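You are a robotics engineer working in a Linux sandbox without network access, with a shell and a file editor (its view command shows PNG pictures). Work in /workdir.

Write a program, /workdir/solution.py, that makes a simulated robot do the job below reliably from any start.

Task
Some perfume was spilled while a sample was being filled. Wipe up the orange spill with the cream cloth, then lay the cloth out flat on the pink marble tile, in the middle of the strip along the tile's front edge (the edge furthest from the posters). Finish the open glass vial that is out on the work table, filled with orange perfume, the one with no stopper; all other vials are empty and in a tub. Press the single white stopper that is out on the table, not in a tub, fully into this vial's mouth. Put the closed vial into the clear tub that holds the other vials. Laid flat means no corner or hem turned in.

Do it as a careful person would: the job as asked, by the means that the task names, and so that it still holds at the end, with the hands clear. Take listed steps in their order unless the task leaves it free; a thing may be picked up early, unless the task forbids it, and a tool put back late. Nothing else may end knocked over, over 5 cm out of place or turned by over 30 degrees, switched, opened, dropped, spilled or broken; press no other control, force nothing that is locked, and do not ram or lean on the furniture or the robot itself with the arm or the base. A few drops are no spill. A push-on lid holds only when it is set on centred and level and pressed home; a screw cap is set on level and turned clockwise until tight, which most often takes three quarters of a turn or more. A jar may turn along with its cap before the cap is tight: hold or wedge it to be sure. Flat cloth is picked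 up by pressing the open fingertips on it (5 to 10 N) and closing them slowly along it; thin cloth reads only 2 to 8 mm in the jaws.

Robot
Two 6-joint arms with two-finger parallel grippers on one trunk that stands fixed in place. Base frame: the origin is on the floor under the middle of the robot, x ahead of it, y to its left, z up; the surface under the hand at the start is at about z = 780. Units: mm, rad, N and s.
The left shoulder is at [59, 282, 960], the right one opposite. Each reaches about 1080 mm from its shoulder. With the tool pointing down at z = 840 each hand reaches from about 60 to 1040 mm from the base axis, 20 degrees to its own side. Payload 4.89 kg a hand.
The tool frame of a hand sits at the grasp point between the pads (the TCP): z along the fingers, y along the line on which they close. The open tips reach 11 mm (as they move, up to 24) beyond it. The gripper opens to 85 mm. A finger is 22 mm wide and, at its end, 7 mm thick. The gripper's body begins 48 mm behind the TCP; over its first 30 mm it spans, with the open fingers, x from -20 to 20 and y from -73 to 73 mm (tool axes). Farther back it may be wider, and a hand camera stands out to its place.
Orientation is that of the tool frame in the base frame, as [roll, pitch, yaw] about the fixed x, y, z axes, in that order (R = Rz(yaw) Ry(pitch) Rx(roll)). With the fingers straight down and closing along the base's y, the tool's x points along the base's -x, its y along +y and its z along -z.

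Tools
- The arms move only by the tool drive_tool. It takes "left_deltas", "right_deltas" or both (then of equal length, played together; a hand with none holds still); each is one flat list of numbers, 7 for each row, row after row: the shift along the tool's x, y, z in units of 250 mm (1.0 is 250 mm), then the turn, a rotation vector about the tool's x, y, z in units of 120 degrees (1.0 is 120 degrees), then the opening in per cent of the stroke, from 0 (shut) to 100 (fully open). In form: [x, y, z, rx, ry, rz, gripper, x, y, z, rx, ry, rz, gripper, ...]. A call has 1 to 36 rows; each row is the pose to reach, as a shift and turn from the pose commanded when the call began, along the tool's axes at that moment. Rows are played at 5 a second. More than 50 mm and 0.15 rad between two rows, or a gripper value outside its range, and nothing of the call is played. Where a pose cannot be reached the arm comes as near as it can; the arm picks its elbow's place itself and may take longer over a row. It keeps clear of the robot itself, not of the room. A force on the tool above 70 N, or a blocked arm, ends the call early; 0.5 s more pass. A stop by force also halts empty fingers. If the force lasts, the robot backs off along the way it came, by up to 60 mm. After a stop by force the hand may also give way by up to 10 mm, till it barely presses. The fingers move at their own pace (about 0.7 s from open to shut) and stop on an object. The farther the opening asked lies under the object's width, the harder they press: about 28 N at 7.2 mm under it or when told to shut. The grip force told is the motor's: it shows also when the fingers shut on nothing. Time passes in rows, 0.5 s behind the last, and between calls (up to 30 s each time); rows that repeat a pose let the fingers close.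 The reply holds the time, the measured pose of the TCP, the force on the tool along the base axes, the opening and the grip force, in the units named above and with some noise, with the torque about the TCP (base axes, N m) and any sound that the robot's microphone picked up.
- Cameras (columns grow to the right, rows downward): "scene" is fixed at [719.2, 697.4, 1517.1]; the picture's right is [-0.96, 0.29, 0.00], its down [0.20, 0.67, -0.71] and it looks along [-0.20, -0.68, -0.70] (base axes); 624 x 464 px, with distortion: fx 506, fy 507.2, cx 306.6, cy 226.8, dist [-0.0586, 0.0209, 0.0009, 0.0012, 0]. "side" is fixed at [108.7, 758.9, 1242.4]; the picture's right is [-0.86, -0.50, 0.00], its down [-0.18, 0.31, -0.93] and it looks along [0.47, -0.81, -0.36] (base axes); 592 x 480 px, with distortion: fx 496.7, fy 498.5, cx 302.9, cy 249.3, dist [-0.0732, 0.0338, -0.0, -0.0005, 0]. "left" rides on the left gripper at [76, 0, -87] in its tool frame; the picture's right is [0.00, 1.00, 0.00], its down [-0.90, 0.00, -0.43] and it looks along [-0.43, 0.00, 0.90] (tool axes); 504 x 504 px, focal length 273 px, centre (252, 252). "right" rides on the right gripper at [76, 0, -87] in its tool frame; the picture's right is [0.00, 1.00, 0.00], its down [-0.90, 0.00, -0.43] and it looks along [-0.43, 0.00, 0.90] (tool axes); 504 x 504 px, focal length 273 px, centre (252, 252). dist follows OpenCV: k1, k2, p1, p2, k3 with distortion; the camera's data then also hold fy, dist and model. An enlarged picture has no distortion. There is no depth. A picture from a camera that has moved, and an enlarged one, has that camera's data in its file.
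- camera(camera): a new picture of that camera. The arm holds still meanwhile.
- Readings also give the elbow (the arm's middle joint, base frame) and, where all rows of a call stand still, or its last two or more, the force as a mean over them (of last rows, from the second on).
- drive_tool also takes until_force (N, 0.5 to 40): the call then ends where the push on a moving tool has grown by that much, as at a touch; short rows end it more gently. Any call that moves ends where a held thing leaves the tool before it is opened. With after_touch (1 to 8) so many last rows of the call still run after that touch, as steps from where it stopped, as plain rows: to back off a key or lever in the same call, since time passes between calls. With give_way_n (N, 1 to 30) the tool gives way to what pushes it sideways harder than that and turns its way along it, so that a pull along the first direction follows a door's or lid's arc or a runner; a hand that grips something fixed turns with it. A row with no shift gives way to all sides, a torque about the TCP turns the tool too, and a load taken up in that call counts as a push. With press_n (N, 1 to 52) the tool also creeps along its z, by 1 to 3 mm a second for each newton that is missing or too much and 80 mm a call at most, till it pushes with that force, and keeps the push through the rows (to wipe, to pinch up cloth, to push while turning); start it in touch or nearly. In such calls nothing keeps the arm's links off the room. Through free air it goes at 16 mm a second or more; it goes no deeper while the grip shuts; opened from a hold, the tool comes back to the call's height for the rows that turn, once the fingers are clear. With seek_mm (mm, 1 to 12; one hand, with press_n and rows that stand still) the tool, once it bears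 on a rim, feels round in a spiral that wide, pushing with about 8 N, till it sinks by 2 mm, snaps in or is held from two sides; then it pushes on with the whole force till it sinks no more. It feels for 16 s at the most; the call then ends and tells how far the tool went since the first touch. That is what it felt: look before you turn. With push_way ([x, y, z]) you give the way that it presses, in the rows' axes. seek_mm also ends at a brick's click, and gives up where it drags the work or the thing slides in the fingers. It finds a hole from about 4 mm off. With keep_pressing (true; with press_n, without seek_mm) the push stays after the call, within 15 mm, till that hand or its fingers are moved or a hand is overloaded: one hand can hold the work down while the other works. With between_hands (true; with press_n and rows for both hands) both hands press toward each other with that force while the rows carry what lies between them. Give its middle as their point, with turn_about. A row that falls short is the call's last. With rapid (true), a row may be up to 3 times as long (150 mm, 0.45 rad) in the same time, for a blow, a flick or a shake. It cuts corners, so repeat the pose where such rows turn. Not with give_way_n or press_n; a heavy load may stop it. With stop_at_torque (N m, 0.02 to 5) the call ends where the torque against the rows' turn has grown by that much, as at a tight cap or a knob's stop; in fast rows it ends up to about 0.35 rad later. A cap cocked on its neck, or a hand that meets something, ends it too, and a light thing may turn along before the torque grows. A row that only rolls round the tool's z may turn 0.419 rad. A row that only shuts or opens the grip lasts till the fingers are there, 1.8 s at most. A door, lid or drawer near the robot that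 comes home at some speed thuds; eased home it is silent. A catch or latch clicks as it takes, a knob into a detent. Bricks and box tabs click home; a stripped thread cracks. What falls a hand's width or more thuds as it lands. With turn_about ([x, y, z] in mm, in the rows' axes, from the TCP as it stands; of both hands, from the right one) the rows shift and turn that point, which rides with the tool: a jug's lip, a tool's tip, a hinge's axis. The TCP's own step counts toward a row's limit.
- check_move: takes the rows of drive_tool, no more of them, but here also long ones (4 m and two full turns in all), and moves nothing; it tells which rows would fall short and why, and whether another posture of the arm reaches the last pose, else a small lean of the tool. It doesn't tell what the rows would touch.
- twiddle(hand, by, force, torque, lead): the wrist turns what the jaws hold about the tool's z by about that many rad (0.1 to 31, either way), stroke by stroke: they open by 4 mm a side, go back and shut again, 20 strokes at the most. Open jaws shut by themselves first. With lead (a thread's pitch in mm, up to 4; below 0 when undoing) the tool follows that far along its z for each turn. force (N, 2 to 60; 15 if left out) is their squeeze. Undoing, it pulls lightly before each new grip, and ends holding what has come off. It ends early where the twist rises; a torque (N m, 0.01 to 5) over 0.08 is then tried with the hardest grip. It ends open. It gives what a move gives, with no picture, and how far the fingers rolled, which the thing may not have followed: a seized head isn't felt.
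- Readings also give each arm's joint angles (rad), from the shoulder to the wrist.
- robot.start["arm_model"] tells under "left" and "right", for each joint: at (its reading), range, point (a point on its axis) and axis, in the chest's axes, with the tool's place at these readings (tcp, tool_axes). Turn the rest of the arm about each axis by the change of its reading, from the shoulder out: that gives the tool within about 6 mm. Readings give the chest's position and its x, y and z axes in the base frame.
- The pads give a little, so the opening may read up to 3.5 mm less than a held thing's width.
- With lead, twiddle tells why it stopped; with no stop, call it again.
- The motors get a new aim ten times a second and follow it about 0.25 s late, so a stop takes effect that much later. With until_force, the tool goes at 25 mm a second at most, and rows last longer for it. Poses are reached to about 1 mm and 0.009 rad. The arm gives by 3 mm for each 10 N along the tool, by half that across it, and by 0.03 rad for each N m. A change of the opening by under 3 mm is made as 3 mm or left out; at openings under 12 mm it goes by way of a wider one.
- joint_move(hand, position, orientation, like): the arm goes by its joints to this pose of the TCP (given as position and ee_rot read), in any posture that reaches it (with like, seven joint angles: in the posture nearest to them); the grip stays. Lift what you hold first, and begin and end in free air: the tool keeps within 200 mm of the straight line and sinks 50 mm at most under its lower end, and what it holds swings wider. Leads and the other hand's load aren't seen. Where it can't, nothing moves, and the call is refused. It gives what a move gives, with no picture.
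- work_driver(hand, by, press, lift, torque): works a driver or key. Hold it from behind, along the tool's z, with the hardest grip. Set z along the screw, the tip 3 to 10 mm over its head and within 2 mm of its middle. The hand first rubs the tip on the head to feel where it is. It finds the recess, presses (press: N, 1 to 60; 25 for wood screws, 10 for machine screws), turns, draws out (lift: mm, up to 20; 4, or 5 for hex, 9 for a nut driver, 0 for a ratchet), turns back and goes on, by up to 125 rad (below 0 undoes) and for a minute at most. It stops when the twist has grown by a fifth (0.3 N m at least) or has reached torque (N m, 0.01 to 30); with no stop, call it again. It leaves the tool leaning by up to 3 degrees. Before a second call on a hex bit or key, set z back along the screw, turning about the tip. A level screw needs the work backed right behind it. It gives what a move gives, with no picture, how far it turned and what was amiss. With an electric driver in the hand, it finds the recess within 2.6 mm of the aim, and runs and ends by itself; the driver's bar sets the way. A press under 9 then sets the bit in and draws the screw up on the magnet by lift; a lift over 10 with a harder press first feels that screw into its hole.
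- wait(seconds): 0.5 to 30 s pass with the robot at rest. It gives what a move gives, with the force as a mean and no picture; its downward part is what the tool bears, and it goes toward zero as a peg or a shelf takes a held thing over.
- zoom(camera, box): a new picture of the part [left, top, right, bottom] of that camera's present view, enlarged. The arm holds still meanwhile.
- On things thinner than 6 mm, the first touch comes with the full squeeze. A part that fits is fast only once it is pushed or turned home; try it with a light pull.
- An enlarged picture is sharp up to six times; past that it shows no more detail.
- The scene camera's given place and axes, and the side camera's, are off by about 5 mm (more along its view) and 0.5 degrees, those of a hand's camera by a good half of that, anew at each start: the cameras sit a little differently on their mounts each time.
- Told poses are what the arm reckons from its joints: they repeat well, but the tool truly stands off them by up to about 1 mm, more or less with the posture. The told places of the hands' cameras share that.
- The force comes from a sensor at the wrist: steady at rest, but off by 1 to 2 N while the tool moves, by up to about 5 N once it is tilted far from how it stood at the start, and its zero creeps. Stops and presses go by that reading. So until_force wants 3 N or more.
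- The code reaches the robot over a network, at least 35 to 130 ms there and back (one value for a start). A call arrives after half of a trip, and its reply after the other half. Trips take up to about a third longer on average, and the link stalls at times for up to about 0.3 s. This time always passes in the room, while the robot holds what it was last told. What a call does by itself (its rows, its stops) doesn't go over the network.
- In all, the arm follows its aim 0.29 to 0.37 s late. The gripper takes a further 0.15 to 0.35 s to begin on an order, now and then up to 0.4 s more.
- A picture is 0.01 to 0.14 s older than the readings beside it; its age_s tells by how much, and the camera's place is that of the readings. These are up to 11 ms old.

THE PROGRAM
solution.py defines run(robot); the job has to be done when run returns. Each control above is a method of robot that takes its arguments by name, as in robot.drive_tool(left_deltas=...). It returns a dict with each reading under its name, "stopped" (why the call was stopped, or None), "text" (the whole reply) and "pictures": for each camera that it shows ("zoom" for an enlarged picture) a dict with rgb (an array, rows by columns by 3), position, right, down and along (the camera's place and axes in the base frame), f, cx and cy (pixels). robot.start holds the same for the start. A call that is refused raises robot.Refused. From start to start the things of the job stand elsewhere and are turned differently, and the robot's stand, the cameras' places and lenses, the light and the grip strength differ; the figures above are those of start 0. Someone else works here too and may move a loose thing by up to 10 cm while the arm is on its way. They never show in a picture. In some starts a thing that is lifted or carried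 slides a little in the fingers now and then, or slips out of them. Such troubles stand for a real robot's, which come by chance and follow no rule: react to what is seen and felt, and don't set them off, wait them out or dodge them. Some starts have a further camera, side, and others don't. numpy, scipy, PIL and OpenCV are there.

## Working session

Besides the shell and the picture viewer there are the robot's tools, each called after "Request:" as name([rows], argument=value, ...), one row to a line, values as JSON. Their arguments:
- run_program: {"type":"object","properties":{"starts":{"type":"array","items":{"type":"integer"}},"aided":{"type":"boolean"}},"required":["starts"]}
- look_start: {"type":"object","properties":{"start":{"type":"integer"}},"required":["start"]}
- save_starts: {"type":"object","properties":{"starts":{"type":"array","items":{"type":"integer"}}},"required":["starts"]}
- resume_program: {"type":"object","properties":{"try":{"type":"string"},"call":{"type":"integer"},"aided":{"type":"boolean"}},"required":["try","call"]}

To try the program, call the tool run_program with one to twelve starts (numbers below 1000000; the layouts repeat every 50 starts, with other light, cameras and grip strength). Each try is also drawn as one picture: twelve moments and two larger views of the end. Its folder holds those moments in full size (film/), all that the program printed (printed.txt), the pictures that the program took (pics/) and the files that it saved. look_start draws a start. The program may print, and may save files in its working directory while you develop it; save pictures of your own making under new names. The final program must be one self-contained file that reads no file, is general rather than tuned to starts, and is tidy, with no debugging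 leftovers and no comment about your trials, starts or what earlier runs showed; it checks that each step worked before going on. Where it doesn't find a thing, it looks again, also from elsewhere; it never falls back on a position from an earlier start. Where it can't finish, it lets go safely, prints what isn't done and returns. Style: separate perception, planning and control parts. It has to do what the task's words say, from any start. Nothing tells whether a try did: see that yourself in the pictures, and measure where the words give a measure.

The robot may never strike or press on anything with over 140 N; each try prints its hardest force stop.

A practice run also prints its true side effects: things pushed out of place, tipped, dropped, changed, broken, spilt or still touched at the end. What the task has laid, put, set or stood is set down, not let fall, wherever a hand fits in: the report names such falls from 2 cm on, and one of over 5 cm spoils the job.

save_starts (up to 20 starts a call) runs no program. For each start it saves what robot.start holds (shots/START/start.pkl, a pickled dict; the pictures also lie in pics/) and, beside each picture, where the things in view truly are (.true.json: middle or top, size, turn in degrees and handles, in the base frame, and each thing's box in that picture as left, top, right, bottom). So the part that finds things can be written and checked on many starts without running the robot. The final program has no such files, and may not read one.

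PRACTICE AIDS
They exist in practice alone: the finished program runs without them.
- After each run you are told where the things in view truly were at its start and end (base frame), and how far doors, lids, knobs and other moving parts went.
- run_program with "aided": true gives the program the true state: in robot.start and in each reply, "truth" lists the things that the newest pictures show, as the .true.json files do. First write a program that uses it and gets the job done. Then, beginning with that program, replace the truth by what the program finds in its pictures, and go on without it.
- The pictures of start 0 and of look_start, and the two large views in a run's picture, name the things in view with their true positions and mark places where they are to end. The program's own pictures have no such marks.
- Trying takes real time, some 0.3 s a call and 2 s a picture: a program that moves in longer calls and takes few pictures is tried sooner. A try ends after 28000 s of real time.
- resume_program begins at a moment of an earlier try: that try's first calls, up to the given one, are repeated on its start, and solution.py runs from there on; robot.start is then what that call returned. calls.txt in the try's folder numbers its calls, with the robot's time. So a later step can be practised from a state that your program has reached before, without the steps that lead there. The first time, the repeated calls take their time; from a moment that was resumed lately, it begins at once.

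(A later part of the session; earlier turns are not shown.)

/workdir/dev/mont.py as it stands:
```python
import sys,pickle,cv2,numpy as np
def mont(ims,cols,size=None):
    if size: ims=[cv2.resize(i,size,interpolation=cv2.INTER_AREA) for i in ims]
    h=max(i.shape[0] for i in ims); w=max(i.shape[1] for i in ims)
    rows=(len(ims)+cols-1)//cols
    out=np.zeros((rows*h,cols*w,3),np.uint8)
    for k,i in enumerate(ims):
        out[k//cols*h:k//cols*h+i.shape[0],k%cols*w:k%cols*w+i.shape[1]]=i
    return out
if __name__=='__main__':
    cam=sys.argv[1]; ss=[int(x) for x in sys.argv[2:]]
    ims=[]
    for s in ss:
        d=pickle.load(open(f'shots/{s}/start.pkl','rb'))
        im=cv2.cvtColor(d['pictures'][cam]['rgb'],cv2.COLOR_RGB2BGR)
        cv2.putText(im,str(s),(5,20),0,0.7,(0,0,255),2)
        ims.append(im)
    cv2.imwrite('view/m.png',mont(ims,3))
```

```bash
cd /workdir; cat runs/037_start*/printed.txt | wc -c; ls runs/037_start512343/pics | tail -6; cat > dev/ends.py <<'E'
import sys,glob,cv2,numpy as np
sys.path.insert(0,'/workdir/dev')
from mont import mont
A,B=[],[]
for d in sorted(glob.glob(f'/workdir/runs/{sys.argv[1]}_start*')):
    s=d.split('_start')[1]
    im=cv2.imread(sorted(glob.glob(d+'/film/*.png'))[-1]); im=cv2.resize(im,(400,300),interpolation=cv2.INTER_AREA); cv2.putText(im,s,(4,14),0,0.5,(0,0,255)); A.append(im)
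    z=sorted(glob.glob(d+'/pics/*zoom*.png'))[-2]; im=cv2.resize(cv2.imread(z),(330,330),interpolation=cv2.INTER_AREA); cv2.putText(im,s,(4,14),0,0.5,(0,0,255)); B.append(im)
cv2.imwrite('/workdir/view/a.jpg',mont(A,4),[1,92]); cv2.imwrite('/workdir/view/b.jpg',mont(B,4),[1,92])
E
python3 dev/ends.py 037
```

```text
0
205_zoom.json
205_zoom.png
219_zoom.json
219_zoom.png
223_zoom.json
223_zoom.png
```

View /workdir/view/a.jpg

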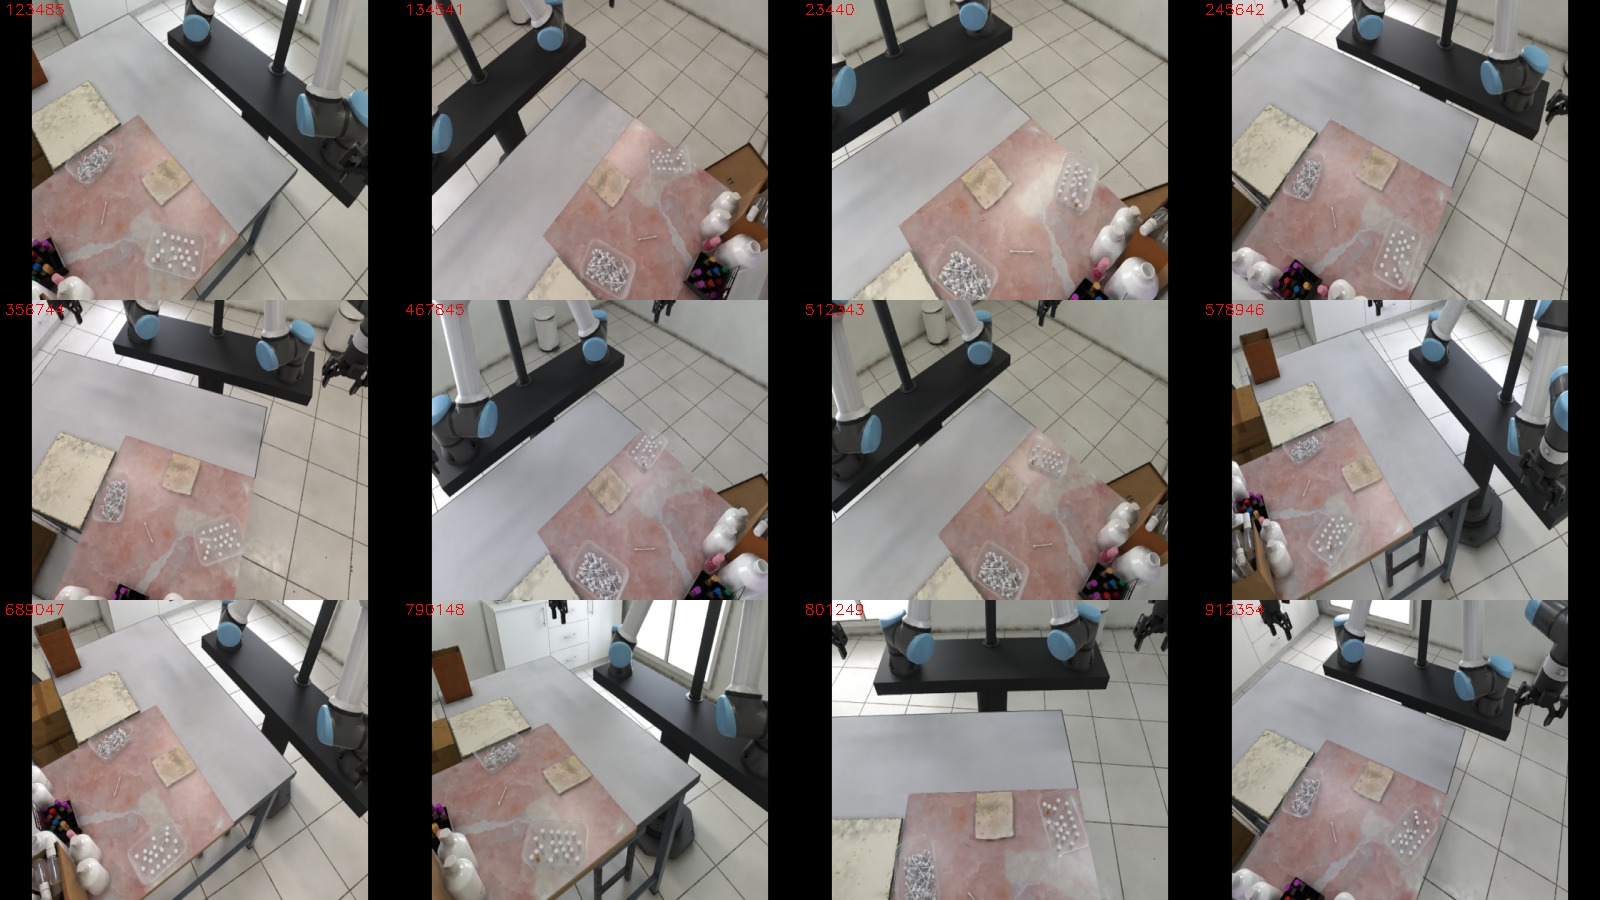

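View /workdir/view/b.jpg

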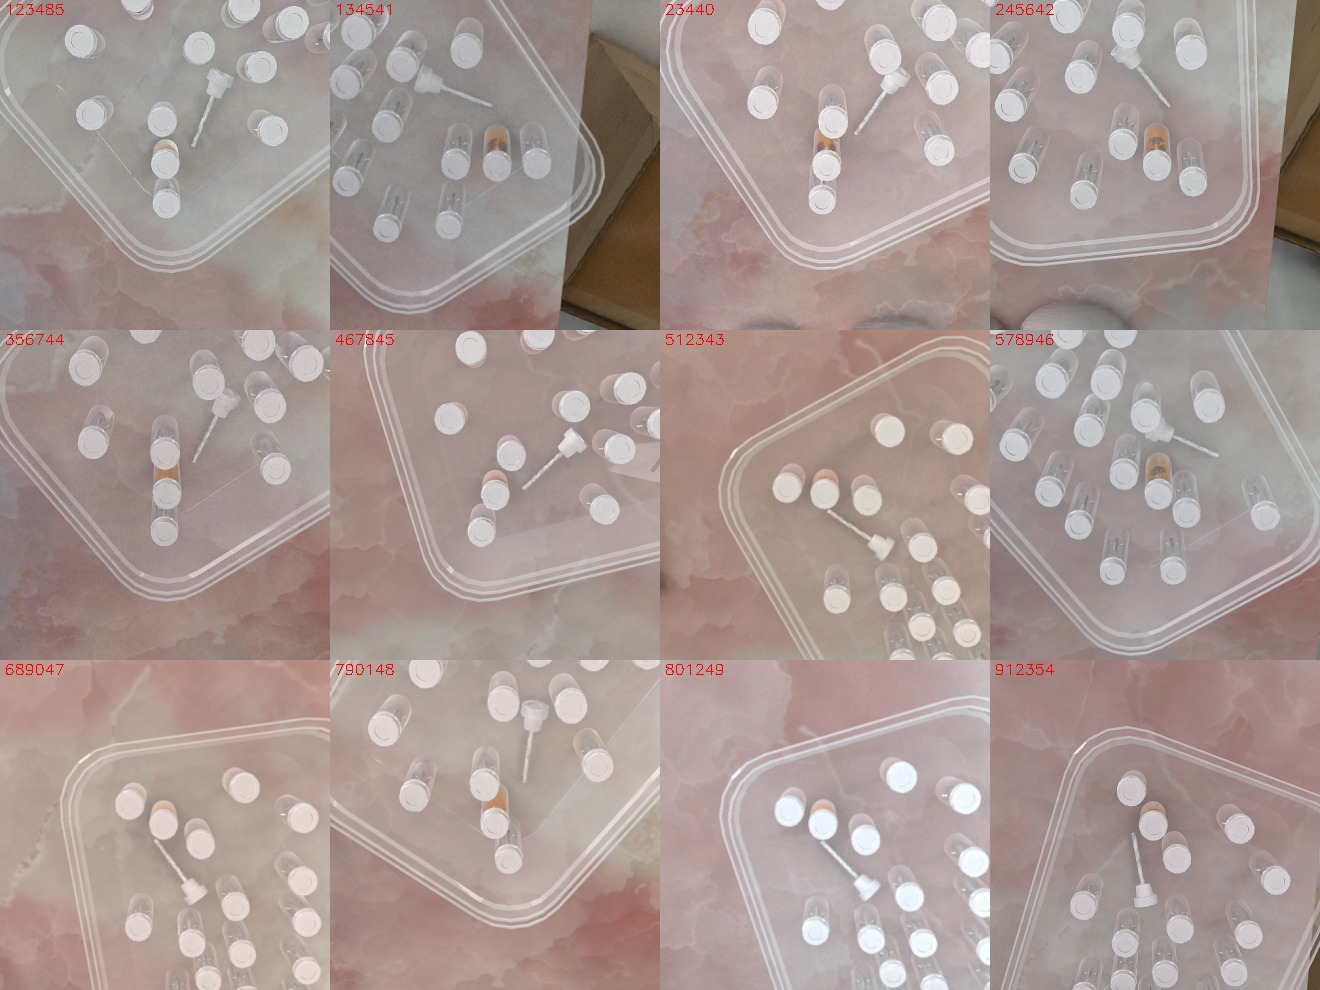

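```bash
cd /workdir && md5sum solution.py dev/solution_037.py && wc -l solution.py && ls && ls tries 2>/dev/null | tail -5; cat dev/ends.py; cat dev/sum.py
```

```text
760670fc3e2d37c07b0fc4c52bd8ea13  solution.py
760670fc3e2d37c07b0fc4c52bd8ea13  dev/solution_037.py
2050 solution.py
__pycache__
dev
pics
runs
shots
solution.py
src
start0
view
import sys,glob,cv2,numpy as np
sys.path.insert(0,'/workdir/dev')
from mont import mont
A,B=[],[]
for d in sorted(glob.glob(f'/workdir/runs/{sys.argv[1]}_start*')):
    s=d.split('_start')[1]
    im=cv2.imread(sorted(glob.glob(d+'/film/*.png'))[-1]); im=cv2.resize(im,(400,300),interpolation=cv2.INTER_AREA); cv2.putText(im,s,(4,14),0,0.5,(0,0,255)); A.append(im)
    z=sorted(glob.glob(d+'/pics/*zoom*.png'))[-2]; im=cv2.resize(cv2.imread(z),(330,330),interpolation=cv2.INTER_AREA); cv2.putText(im,s,(4,14),0,0.5,(0,0,255)); B.append(im)
cv2.imwrite('/workdir/view/a.jpg',mont(A,4),[1,92]); cv2.imwrite('/workdir/view/b.jpg',mont(B,4),[1,92])
import re,sys,glob
for d in sorted(sum([glob.glob(f'/workdir/runs/{a}_start*') for a in sys.argv[1:]],[]),key=lambda d:(d.split('_start')[0],int(d.split('_start')[1]))):
    L=open(d+'/log.txt').read()
    sn=re.findall(r'heard: snap.*\n.*press (\d+)',L)
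    fh=re.findall(r'< feel_head (\S+)',L)
    sp=[x.count('settle') for x in re.findall(r'> sink_plug(.*?)> withdraw',L,re.S)]
    room=re.findall(r'< choose_spot .* (-?\d+ \d+)\)',L)
    heads=re.findall(r'find_heads \(\) -> \[(\d+)',L)
    other=[x for x in re.findall(r'heard: (.*?) (?:left|right) \[',L) if x!='snap']
    print(d.split('/')[-1],'snap',*sn,'head',*fh,'sink',*sp,'spot',*room,'heads',*heads,*other,'mv'*L.count('> move_vial'),'ms'*L.count('> move_stopper'),'surv',L.count('> survey'),'draws',L.count('> draw_cloth'),'lineups',L.count('> line_up'),re.findall(r'cpu (\S+)',L))
    last=None
    for l in L.split('\n'):
        if '!!' in l or 'Traceback' in l or ('*' in l and 'touch' not in l and 'snap' not in l):
            if l[7:]!=last: print('     ',l.strip()[:170])
            last=l[7:]
```

```bash
cd /workdir && ls runs | sed 's/.*_start//' | sort -n | uniq | tr '\n' ' '; echo; ls shots | sort -n | tr '\n' ' '; df -h /workdir | tail -1
```

```text
0 1 2 3 4 5 6 7 8 9 10 11 12 13 14 15 16 17 18 19 20 21 25 29 30 31 32 33 34 35 36 37 40 41 42 43 44 45 46 47 48 49 52 85 103 104 124 137 150 154 155 166 180 205 242 257 293 308 314 337 360 377 411 441 462 495 513 543 564 571 585 638 668 689 732 736 750 769 822 873 1000 1001 1006 1021 1039 1043 1054 1087 1311 2022 2038 3009 3023 4024 5003 6016 7002 7004 8005 8007 9010 9011 10021 11022 12023 13038 20162 23440 31213 42264 53315 55025 64367 66026 75418 86469 97520 108574 123485 134541 219625 245642 330676 356744 441727 467845 512343 578946 689047 777027 790148 801249 888028 912354 
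0 1 2 3 4 5 6 7 8 9 10 11 12 13 14 15 16 17 18 19 20 21 22 23 24 25 26 27 28 29 30 31 32 33 34 35 36 37 38 39 40 41 42 43 44 45 46 47 48 49 /dev/vda        252G   12G   70G  14% /
```

Request:
run_program(starts=[140551,271806,318260,425913,539164,602715,713369,824472,935523,157624,268775,379827])

```text
start 140551: the program ran to its end; ended at 305 s after 188 calls; force stops 0; side effects: none; picture: runs/038_start140551/film.png
truly, at the start (base frame, mm): cleaning cloth middle [804.0, 65.0, 784.0], its own corners [[751.0, 141.0, 785.0], [723.0, 24.0, 783.0], [856.0, -10.0, 784.0], [883.0, 104.0, 786.0]], 98% lying open; pink tile front edge top [680.0, 50.0, 780.0], turned -90.0 degrees; glass vial middle [695.0, 143.0, 798.0], turned 146.0 degrees; vial tub top [852.0, 266.0, 782.0], turned 13.0 degrees; vial stopper middle [560.0, -49.0, 783.0], turned 54.0 degrees; vial stopper middle [808.0, 300.0, 804.0], turned 168.0 degrees; vial stopper middle [813.0, 279.0, 804.0], turned -81.0 degrees; vial stopper middle [817.0, 256.0, 804.0], turned 67.0 degrees; vial stopper middle [822.0, 238.0, 804.0], turned 141.0 degrees; glass vial middle [808.0, 300.0, 800.0], turned 168.0 degrees; vial stopper middle [828.0, 324.0, 804.0], turned 57.0 degrees; vial stopper middle [827.0, 211.0, 804.0], turned -145.0 degrees; vial stopper middle [838.0, 296.0, 804.0], turned -155.0 degrees; glass vial middle [822.0, 238.0, 800.0], turned 141.0 degrees; vial stopper middle [843.0, 274.0, 804.0], turned -44.0 degrees; vial stopper middle [794.0, -170.0, 794.0], turned -130.0 degrees
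truly, at the end (base frame, mm): cleaning cloth middle [679.0, 50.0, 782.0], its own corners [[607.0, 112.0, 784.0], [610.0, -10.0, 783.0], [748.0, -11.0, 784.0], [745.0, 109.0, 787.0]], 100% lying open; pink tile front edge top [680.0, 50.0, 780.0], turned -90.0 degrees; glass vial middle [883.0, 220.0, 800.0], turned 118.0 degrees; vial tub top [852.0, 266.0, 782.0], turned 13.0 degrees

start 271806: the program ran to its end; ended at 306 s after 191 calls; force stops 0; side effects: none; picture: runs/038_start271806/film.png
truly, at the start (base frame, mm): cleaning cloth middle [804.0, 15.0, 784.0], its own corners [[751.0, 91.0, 785.0], [723.0, -26.0, 783.0], [856.0, -60.0, 784.0], [883.0, 54.0, 786.0]], 98% lying open; pink tile front edge top [680.0, 0.0, 780.0], turned -90.0 degrees; glass vial middle [570.0, 41.0, 798.0], turned 105.0 degrees; vial tub top [921.0, 206.0, 782.0], turned -8.0 degrees; vial stopper middle [794.0, -216.0, 789.0], turned -145.0 degrees; vial stopper middle [794.0, -221.0, 794.0], turned -130.0 degrees; vial stopper middle [806.0, -256.0, 788.0], turned -111.0 degrees; vial stopper middle [818.0, -262.0, 789.0], turned -92.0 degrees; vial stopper middle [795.0, -225.0, 788.0], turned -4.0 degrees; vial stopper middle [803.0, -250.0, 785.0], turned -36.0 degrees; vial stopper middle [815.0, -273.0, 785.0], turned -85.0 degrees; vial stopper middle [805.0, -231.0, 787.0], turned -123.0 degrees; vial stopper middle [815.0, -239.0, 798.0], turned -152.0 degrees; vial stopper middle [795.0, -214.0, 785.0], turned -127.0 degrees; cotton bud middle [825.0, -229.0, 802.0], turned -138.0 degrees; vial stopper middle [822.0, -243.0, 797.0], turned -16.0 degrees
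truly, at the end (base frame, mm): cleaning cloth middle [678.0, 1.0, 782.0], its own corners [[607.0, 64.0, 785.0], [610.0, -59.0, 783.0], [747.0, -59.0, 784.0], [744.0, 61.0, 787.0]], 100% lying open; pink tile front edge top [680.0, 0.0, 780.0], turned -90.0 degrees; glass vial middle [934.0, 151.0, 800.0], turned 80.0 degrees; vial tub top [921.0, 206.0, 782.0], turned -8.0 degrees

start 318260: the program ran to its end; ended at 285 s after 184 calls; force stops 0; side effects: none; picture: runs/038_start318260/film.png
truly, at the start (base frame, mm): cleaning cloth middle [754.0, -35.0, 784.0], its own corners [[701.0, 41.0, 785.0], [673.0, -76.0, 783.0], [806.0, -110.0, 784.0], [833.0, 4.0, 786.0]], 98% lying open; pink tile front edge top [630.0, -50.0, 780.0], turned -90.0 degrees; glass vial middle [579.0, -65.0, 798.0], turned -115.0 degrees; vial tub top [677.0, 169.0, 782.0], turned -20.0 degrees; vial stopper middle [744.0, -266.0, 789.0], turned -145.0 degrees; vial stopper middle [744.0, -271.0, 794.0], turned -130.0 degrees; vial stopper middle [765.0, -289.0, 798.0], turned -152.0 degrees; vial stopper middle [745.0, -264.0, 785.0], turned -127.0 degrees; cotton bud middle [775.0, -279.0, 802.0], turned -138.0 degrees; vial stopper middle [745.0, -275.0, 788.0], turned -4.0 degrees; vial stopper middle [755.0, -254.0, 794.0], turned -103.0 degrees; vial stopper middle [755.0, -281.0, 787.0], turned -123.0 degrees; vial stopper middle [756.0, -306.0, 788.0], turned -111.0 degrees; vial stopper middle [768.0, -312.0, 789.0], turned -92.0 degrees; vial stopper middle [752.0, -270.0, 791.0], turned -58.0 degrees; vial stopper middle [750.0, -262.0, 788.0], turned -173.0 degrees
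truly, at the end (base frame, mm): cleaning cloth middle [627.0, -49.0, 782.0], its own corners [[555.0, 13.0, 785.0], [559.0, -110.0, 783.0], [696.0, -109.0, 784.0], [693.0, 11.0, 787.0]], 100% lying open; pink tile front edge top [630.0, -50.0, 780.0], turned -90.0 degrees; glass vial middle [679.0, 113.0, 800.0], turned -132.0 degrees; vial tub top [677.0, 169.0, 782.0], turned -20.0 degrees

start 425913: the program ran to its end; ended at 320 s after 197 calls; force stops 0; side effects: none; picture: runs/038_start425913/film.png
truly, at the start (base frame, mm): cleaning cloth middle [804.0, 15.0, 784.0], its own corners [[751.0, 91.0, 785.0], [723.0, -26.0, 783.0], [856.0, -60.0, 784.0], [883.0, 54.0, 786.0]], 98% lying open; pink tile front edge top [680.0, 0.0, 780.0], turned -90.0 degrees; glass vial middle [599.0, -36.0, 798.0], turned -2.0 degrees; vial tub top [766.0, 232.0, 782.0], turned 82.0 degrees; vial stopper middle [703.0, 230.0, 804.0], turned 126.0 degrees; vial stopper middle [709.0, 271.0, 804.0], turned 89.0 degrees; vial stopper middle [725.0, 247.0, 804.0], turned 163.0 degrees; vial stopper middle [719.0, 203.0, 804.0], turned -123.0 degrees; vial stopper middle [733.0, 229.0, 804.0], turned -86.0 degrees; vial stopper middle [737.0, 261.0, 804.0], turned -160.0 degrees; vial stopper middle [747.0, 245.0, 804.0], turned -49.0 degrees; vial stopper middle [740.0, 200.0, 804.0], turned -12.0 degrees; glass vial middle [703.0, 230.0, 800.0], turned 126.0 degrees; glass vial middle [709.0, 271.0, 800.0], turned 89.0 degrees; vial stopper middle [756.0, 227.0, 804.0], turned 25.0 degrees; glass vial middle [725.0, 247.0, 800.0], turned 163.0 degrees
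truly, at the end (base frame, mm): cleaning cloth middle [677.0, 0.0, 782.0], its own corners [[606.0, 63.0, 785.0], [608.0, -60.0, 783.0], [745.0, -61.0, 784.0], [743.0, 59.0, 787.0]], 100% lying open; pink tile front edge top [680.0, 0.0, 780.0], turned -90.0 degrees; glass vial middle [821.0, 245.0, 800.0], turned 75.0 degrees; vial tub top [766.0, 232.0, 782.0], turned 82.0 degrees

start 539164: the program ran to its end; ended at 317 s after 197 calls; force stops 0; side effects: none; picture: runs/038_start539164/film.png
truly, at the start (base frame, mm): cleaning cloth middle [854.0, -35.0, 784.0], its own corners [[801.0, 41.0, 785.0], [773.0, -76.0, 783.0], [906.0, -110.0, 784.0], [933.0, 4.0, 786.0]], 98% lying open; pink tile front edge top [730.0, -50.0, 780.0], turned -90.0 degrees; glass vial middle [755.0, 2.0, 798.0], turned 147.0 degrees; vial tub top [807.0, 139.0, 782.0], turned -88.0 degrees; vial stopper middle [744.0, 150.0, 804.0], turned -172.0 degrees; vial stopper middle [865.0, -323.0, 785.0], turned -85.0 degrees; vial stopper middle [868.0, -312.0, 789.0], turned -92.0 degrees; vial stopper middle [758.0, 174.0, 804.0], turned 114.0 degrees; vial stopper middle [856.0, -306.0, 788.0], turned -111.0 degrees; vial stopper middle [853.0, -300.0, 785.0], turned -36.0 degrees; vial stopper middle [844.0, -266.0, 789.0], turned -145.0 degrees; vial stopper middle [845.0, -275.0, 788.0], turned -4.0 degrees; vial stopper middle [844.0, -271.0, 794.0], turned -130.0 degrees; vial stopper middle [855.0, -281.0, 787.0], turned -123.0 degrees; vial stopper middle [865.0, -289.0, 798.0], turned -152.0 degrees; vial stopper middle [872.0, -293.0, 797.0], turned -16.0 degrees
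truly, at the end (base frame, mm): cleaning cloth middle [728.0, -51.0, 782.0], its own corners [[657.0, 12.0, 784.0], [659.0, -110.0, 783.0], [796.0, -112.0, 784.0], [795.0, 8.0, 787.0]], 100% lying open; pink tile front edge top [730.0, -50.0, 780.0], turned -90.0 degrees; glass vial middle [756.0, 115.0, 800.0], turned -140.0 degrees; vial tub top [807.0, 139.0, 782.0], turned -88.0 degrees

start 602715: the program ran to its end; ended at 309 s after 188 calls; force stops 0; side effects: none; picture: runs/038_start602715/film.png
truly, at the start (base frame, mm): cleaning cloth middle [804.0, 15.0, 784.0], its own corners [[751.0, 91.0, 785.0], [723.0, -26.0, 783.0], [856.0, -60.0, 784.0], [883.0, 54.0, 786.0]], 98% lying open; pink tile front edge top [680.0, 0.0, 780.0], turned -90.0 degrees; glass vial middle [574.0, 20.0, 798.0], turned -126.0 degrees; vial tub top [758.0, 198.0, 782.0], turned 61.0 degrees; vial stopper middle [719.0, 255.0, 804.0], turned 68.0 degrees; vial stopper middle [699.0, 219.0, 804.0], turned 105.0 degrees; vial stopper middle [725.0, 227.0, 804.0], turned 142.0 degrees; vial stopper middle [742.0, 236.0, 804.0], turned 179.0 degrees; vial stopper middle [726.0, 208.0, 804.0], turned -107.0 degrees; glass vial middle [719.0, 255.0, 800.0], turned 68.0 degrees; vial stopper middle [745.0, 217.0, 804.0], turned -70.0 degrees; vial stopper middle [703.0, 188.0, 804.0], turned -144.0 degrees; vial stopper middle [764.0, 212.0, 804.0], turned 41.0 degrees; glass vial middle [699.0, 219.0, 800.0], turned 105.0 degrees; vial stopper middle [746.0, 197.0, 804.0], turned 4.0 degrees; glass vial middle [725.0, 227.0, 800.0], turned 142.0 degrees
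truly, at the end (base frame, mm): cleaning cloth middle [677.0, 2.0, 783.0], its own corners [[606.0, 64.0, 785.0], [610.0, -58.0, 783.0], [747.0, -58.0, 784.0], [743.0, 62.0, 787.0]], 100% lying open; pink tile front edge top [680.0, 0.0, 780.0], turned -90.0 degrees; glass vial middle [814.0, 190.0, 800.0], turned -84.0 degrees; vial tub top [758.0, 198.0, 782.0], turned 61.0 degrees

start 713369: the program ran to its end; ended at 332 s after 196 calls; force stops 0; side effects: none; picture: runs/038_start713369/film.png
truly, at the start (base frame, mm): cleaning cloth middle [804.0, 15.0, 784.0], its own corners [[751.0, 91.0, 785.0], [723.0, -26.0, 783.0], [856.0, -60.0, 784.0], [883.0, 54.0, 786.0]], 98% lying open; pink tile front edge top [680.0, 0.0, 780.0], turned -90.0 degrees; glass vial middle [673.0, 33.0, 798.0], turned -18.0 degrees; vial tub top [814.0, 179.0, 782.0], turned 71.0 degrees; vial stopper middle [560.0, -99.0, 783.0], turned 54.0 degrees; vial stopper middle [752.0, 189.0, 804.0], turned 115.0 degrees; vial stopper middle [765.0, 228.0, 804.0], turned 78.0 degrees; vial stopper middle [762.0, 159.0, 804.0], turned -134.0 degrees; glass vial middle [752.0, 189.0, 800.0], turned 115.0 degrees; vial stopper middle [776.0, 201.0, 804.0], turned 152.0 degrees; vial stopper middle [794.0, -221.0, 794.0], turned -130.0 degrees; vial stopper middle [795.0, -214.0, 785.0], turned -127.0 degrees; vial stopper middle [781.0, 183.0, 804.0], turned -97.0 degrees; glass vial middle [765.0, 228.0, 800.0], turned 78.0 degrees; vial stopper middle [794.0, -216.0, 789.0], turned -145.0 degrees; glass vial middle [762.0, 159.0, 800.0], turned -134.0 degrees
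truly, at the end (base frame, mm): cleaning cloth middle [679.0, -1.0, 782.0], its own corners [[608.0, 62.0, 784.0], [610.0, -60.0, 783.0], [747.0, -62.0, 784.0], [745.0, 58.0, 787.0]], 100% lying open; pink tile front edge top [680.0, 0.0, 780.0], turned -90.0 degrees; glass vial middle [871.0, 180.0, 800.0], turned 33.0 degrees; vial tub top [814.0, 179.0, 782.0], turned 71.0 degrees

start 824472: the program ran to its end; ended at 317 s after 192 calls; force stops 0; side effects: none; picture: runs/038_start824472/film.png
truly, at the start (base frame, mm): cleaning cloth middle [804.0, 15.0, 784.0], its own corners [[751.0, 91.0, 785.0], [723.0, -26.0, 783.0], [856.0, -60.0, 784.0], [883.0, 54.0, 786.0]], 98% lying open; pink tile front edge top [680.0, 0.0, 780.0], turned -90.0 degrees; glass vial middle [625.0, 31.0, 798.0], turned -2.0 degrees; vial tub top [861.0, 220.0, 782.0], turned 38.0 degrees; vial stopper middle [807.0, 233.0, 804.0], turned -167.0 degrees; vial stopper middle [815.0, 263.0, 804.0], turned 82.0 degrees; vial stopper middle [820.0, 216.0, 804.0], turned -56.0 degrees; vial stopper middle [836.0, 242.0, 804.0], turned -130.0 degrees; glass vial middle [807.0, 233.0, 800.0], turned -167.0 degrees; vial stopper middle [842.0, 259.0, 804.0], turned 119.0 degrees; glass vial middle [815.0, 263.0, 800.0], turned 82.0 degrees; vial stopper middle [833.0, 196.0, 804.0], turned 92.0 degrees; vial stopper middle [848.0, 288.0, 804.0], turned 45.0 degrees; vial stopper middle [560.0, -99.0, 783.0], turned 54.0 degrees; vial stopper middle [850.0, 224.0, 804.0], turned -19.0 degrees; vial stopper middle [856.0, 242.0, 804.0], turned -93.0 degrees
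truly, at the end (base frame, mm): cleaning cloth middle [677.0, 0.0, 782.0], its own corners [[606.0, 63.0, 784.0], [609.0, -60.0, 783.0], [746.0, -61.0, 784.0], [743.0, 60.0, 787.0]], 100% lying open; pink tile front edge top [680.0, 0.0, 780.0], turned -90.0 degrees; glass vial middle [910.0, 192.0, 800.0], turned 24.0 degrees; vial tub top [861.0, 220.0, 782.0], turned 38.0 degrees

start 935523: the program ran to its end; ended at 324 s after 197 calls; force stops 0; side effects: none; picture: runs/038_start935523/film.png
truly, at the start (base frame, mm): cleaning cloth middle [804.0, 15.0, 784.0], its own corners [[751.0, 91.0, 785.0], [723.0, -26.0, 783.0], [856.0, -60.0, 784.0], [883.0, 54.0, 786.0]], 98% lying open; pink tile front edge top [680.0, 0.0, 780.0], turned -90.0 degrees; glass vial middle [700.0, 45.0, 798.0], turned 45.0 degrees; vial tub top [729.0, 212.0, 782.0], turned -62.0 degrees; vial stopper middle [732.0, 253.0, 804.0], turned -156.0 degrees; vial stopper middle [750.0, 263.0, 804.0], turned 93.0 degrees; vial stopper middle [711.0, 243.0, 804.0], turned -8.0 degrees; vial stopper middle [694.0, 233.0, 804.0], turned 66.0 degrees; vial stopper middle [670.0, 222.0, 804.0], turned 140.0 degrees; vial stopper middle [755.0, 233.0, 804.0], turned 130.0 degrees; vial stopper middle [779.0, 250.0, 804.0], turned -18.0 degrees; vial stopper middle [735.0, 222.0, 804.0], turned -119.0 degrees; glass vial middle [732.0, 253.0, 800.0], turned -156.0 degrees; glass vial middle [750.0, 263.0, 800.0], turned 93.0 degrees; glass vial middle [711.0, 243.0, 800.0], turned -8.0 degrees; vial stopper middle [715.0, 211.0, 804.0], turned 29.0 degrees
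truly, at the end (base frame, mm): cleaning cloth middle [677.0, 1.0, 782.0], its own corners [[605.0, 63.0, 784.0], [609.0, -59.0, 783.0], [746.0, -59.0, 784.0], [743.0, 61.0, 787.0]], 100% lying open; pink tile front edge top [680.0, 0.0, 780.0], turned -90.0 degrees; glass vial middle [693.0, 168.0, 800.0], turned 142.0 degrees; vial tub top [729.0, 212.0, 782.0], turned -62.0 degrees

start 157624: the program ran to its end; ended at 307 s after 185 calls; force stops 0; side effects: none; picture: runs/038_start157624/film.png
truly, at the start (base frame, mm): cleaning cloth middle [804.0, 15.0, 784.0], its own corners [[751.0, 91.0, 785.0], [723.0, -26.0, 783.0], [856.0, -60.0, 784.0], [883.0, 54.0, 786.0]], 98% lying open; pink tile front edge top [680.0, 0.0, 780.0], turned -90.0 degrees; glass vial middle [689.0, -13.0, 798.0], turned -136.0 degrees; vial tub top [759.0, 207.0, 782.0], turned 157.0 degrees; vial stopper middle [794.0, -216.0, 789.0], turned -145.0 degrees; vial stopper middle [794.0, -221.0, 794.0], turned -130.0 degrees; vial stopper middle [815.0, -239.0, 798.0], turned -152.0 degrees; vial stopper middle [795.0, -214.0, 785.0], turned -127.0 degrees; vial stopper middle [795.0, -225.0, 788.0], turned -4.0 degrees; vial stopper middle [806.0, -256.0, 788.0], turned -111.0 degrees; vial stopper middle [818.0, -262.0, 789.0], turned -92.0 degrees; cotton bud middle [825.0, -229.0, 802.0], turned -138.0 degrees; vial stopper middle [805.0, -231.0, 787.0], turned -123.0 degrees; vial stopper middle [805.0, -204.0, 794.0], turned -103.0 degrees; vial stopper middle [803.0, -250.0, 785.0], turned -36.0 degrees; vial stopper middle [802.0, -220.0, 791.0], turned -58.0 degrees
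truly, at the end (base frame, mm): cleaning cloth middle [678.0, 0.0, 782.0], its own corners [[607.0, 63.0, 785.0], [609.0, -60.0, 783.0], [746.0, -62.0, 784.0], [744.0, 59.0, 787.0]], 100% lying open; pink tile front edge top [680.0, 0.0, 780.0], turned -90.0 degrees; glass vial middle [761.0, 264.0, 800.0], turned -166.0 degrees; vial tub top [759.0, 207.0, 782.0], turned 157.0 degrees

start 268775: the program ran to its end; ended at 323 s after 200 calls; force stops 0; side effects: none; picture: runs/038_start268775/film.png
truly, at the start (base frame, mm): cleaning cloth middle [754.0, -35.0, 784.0], its own corners [[701.0, 41.0, 785.0], [673.0, -76.0, 783.0], [806.0, -110.0, 784.0], [833.0, 4.0, 786.0]], 98% lying open; pink tile front edge top [630.0, -50.0, 780.0], turned -90.0 degrees; glass vial middle [541.0, -25.0, 798.0], turned -3.0 degrees; vial tub top [695.0, 149.0, 782.0], turned 41.0 degrees; vial stopper middle [510.0, -149.0, 783.0], turned 54.0 degrees; vial stopper middle [646.0, 189.0, 804.0], turned 85.0 degrees; vial stopper middle [640.0, 158.0, 804.0], turned -164.0 degrees; vial stopper middle [677.0, 216.0, 804.0], turned 48.0 degrees; vial stopper middle [673.0, 187.0, 804.0], turned 122.0 degrees; vial stopper middle [668.0, 169.0, 804.0], turned -127.0 degrees; vial stopper middle [654.0, 142.0, 804.0], turned -53.0 degrees; vial stopper middle [692.0, 190.0, 804.0], turned 159.0 degrees; glass vial middle [646.0, 189.0, 800.0], turned 85.0 degrees; vial stopper middle [689.0, 171.0, 804.0], turned -90.0 degrees; vial stopper middle [684.0, 152.0, 804.0], turned -16.0 degrees; glass vial middle [640.0, 158.0, 800.0], turned -164.0 degrees
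truly, at the end (base frame, mm): cleaning cloth middle [627.0, -50.0, 782.0], its own corners [[556.0, 13.0, 784.0], [559.0, -110.0, 783.0], [696.0, -110.0, 784.0], [693.0, 10.0, 787.0]], 100% lying open; pink tile front edge top [630.0, -50.0, 780.0], turned -90.0 degrees; glass vial middle [746.0, 122.0, 800.0], turned 26.0 degrees; vial tub top [695.0, 149.0, 782.0], turned 41.0 degrees

start 379827: the program ran to its end; ended at 319 s after 190 calls; force stops 0; side effects: none; picture: runs/038_start379827/film.png
truly, at the start (base frame, mm): cleaning cloth middle [804.0, -35.0, 784.0], its own corners [[751.0, 41.0, 785.0], [723.0, -76.0, 783.0], [856.0, -110.0, 784.0], [883.0, 4.0, 786.0]], 98% lying open; pink tile front edge top [680.0, -50.0, 780.0], turned -90.0 degrees; glass vial middle [581.0, -57.0, 798.0], turned 106.0 degrees; vial tub top [775.0, 176.0, 782.0], turned 139.0 degrees; vial stopper middle [560.0, -149.0, 783.0], turned 54.0 degrees; vial stopper middle [711.0, 149.0, 804.0], turned 146.0 degrees; vial stopper middle [794.0, -271.0, 794.0], turned -130.0 degrees; vial stopper middle [795.0, -264.0, 785.0], turned -127.0 degrees; vial stopper middle [794.0, -266.0, 789.0], turned -145.0 degrees; vial stopper middle [795.0, -275.0, 788.0], turned -4.0 degrees; vial stopper middle [735.0, 168.0, 804.0], turned -103.0 degrees; vial stopper middle [800.0, -262.0, 788.0], turned -173.0 degrees; vial stopper middle [815.0, -289.0, 798.0], turned -152.0 degrees; vial stopper middle [806.0, -306.0, 788.0], turned -111.0 degrees; glass vial middle [711.0, 149.0, 800.0], turned 146.0 degrees; vial stopper middle [805.0, -281.0, 787.0], turned -123.0 degrees
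truly, at the end (base frame, mm): cleaning cloth middle [677.0, -49.0, 782.0], its own corners [[606.0, 13.0, 784.0], [609.0, -109.0, 783.0], [747.0, -109.0, 784.0], [743.0, 11.0, 787.0]], 100% lying open; pink tile front edge top [680.0, -50.0, 780.0], turned -90.0 degrees; glass vial middle [792.0, 229.0, 800.0], turned 57.0 degrees; vial tub top [775.0, 176.0, 782.0], turned 139.0 degrees
```

```bash
cd /workdir; python3 dev/ends.py 038; for d in runs/038_start*; do echo "$d: $(wc -c < $d/printed.txt)"; cat $d/printed.txt; done; grep -il "heard" runs/038_start*/calls.txt | head; head -5 runs/038_start140551/calls.txt
```

```text
runs/038_start140551: 0
runs/038_start157624: 0
runs/038_start268775: 0
runs/038_start271806: 0
runs/038_start318260: 0
runs/038_start379827: 0
runs/038_start425913: 0
runs/038_start539164: 0
runs/038_start602715: 0
runs/038_start713369: 0
runs/038_start824472: 0
runs/038_start935523: 0
1 2.5 s drive_tool
2 5.3 s drive_tool
3 5.3 s zoom
4 5.4 s zoom
5 5.5 s camera
```

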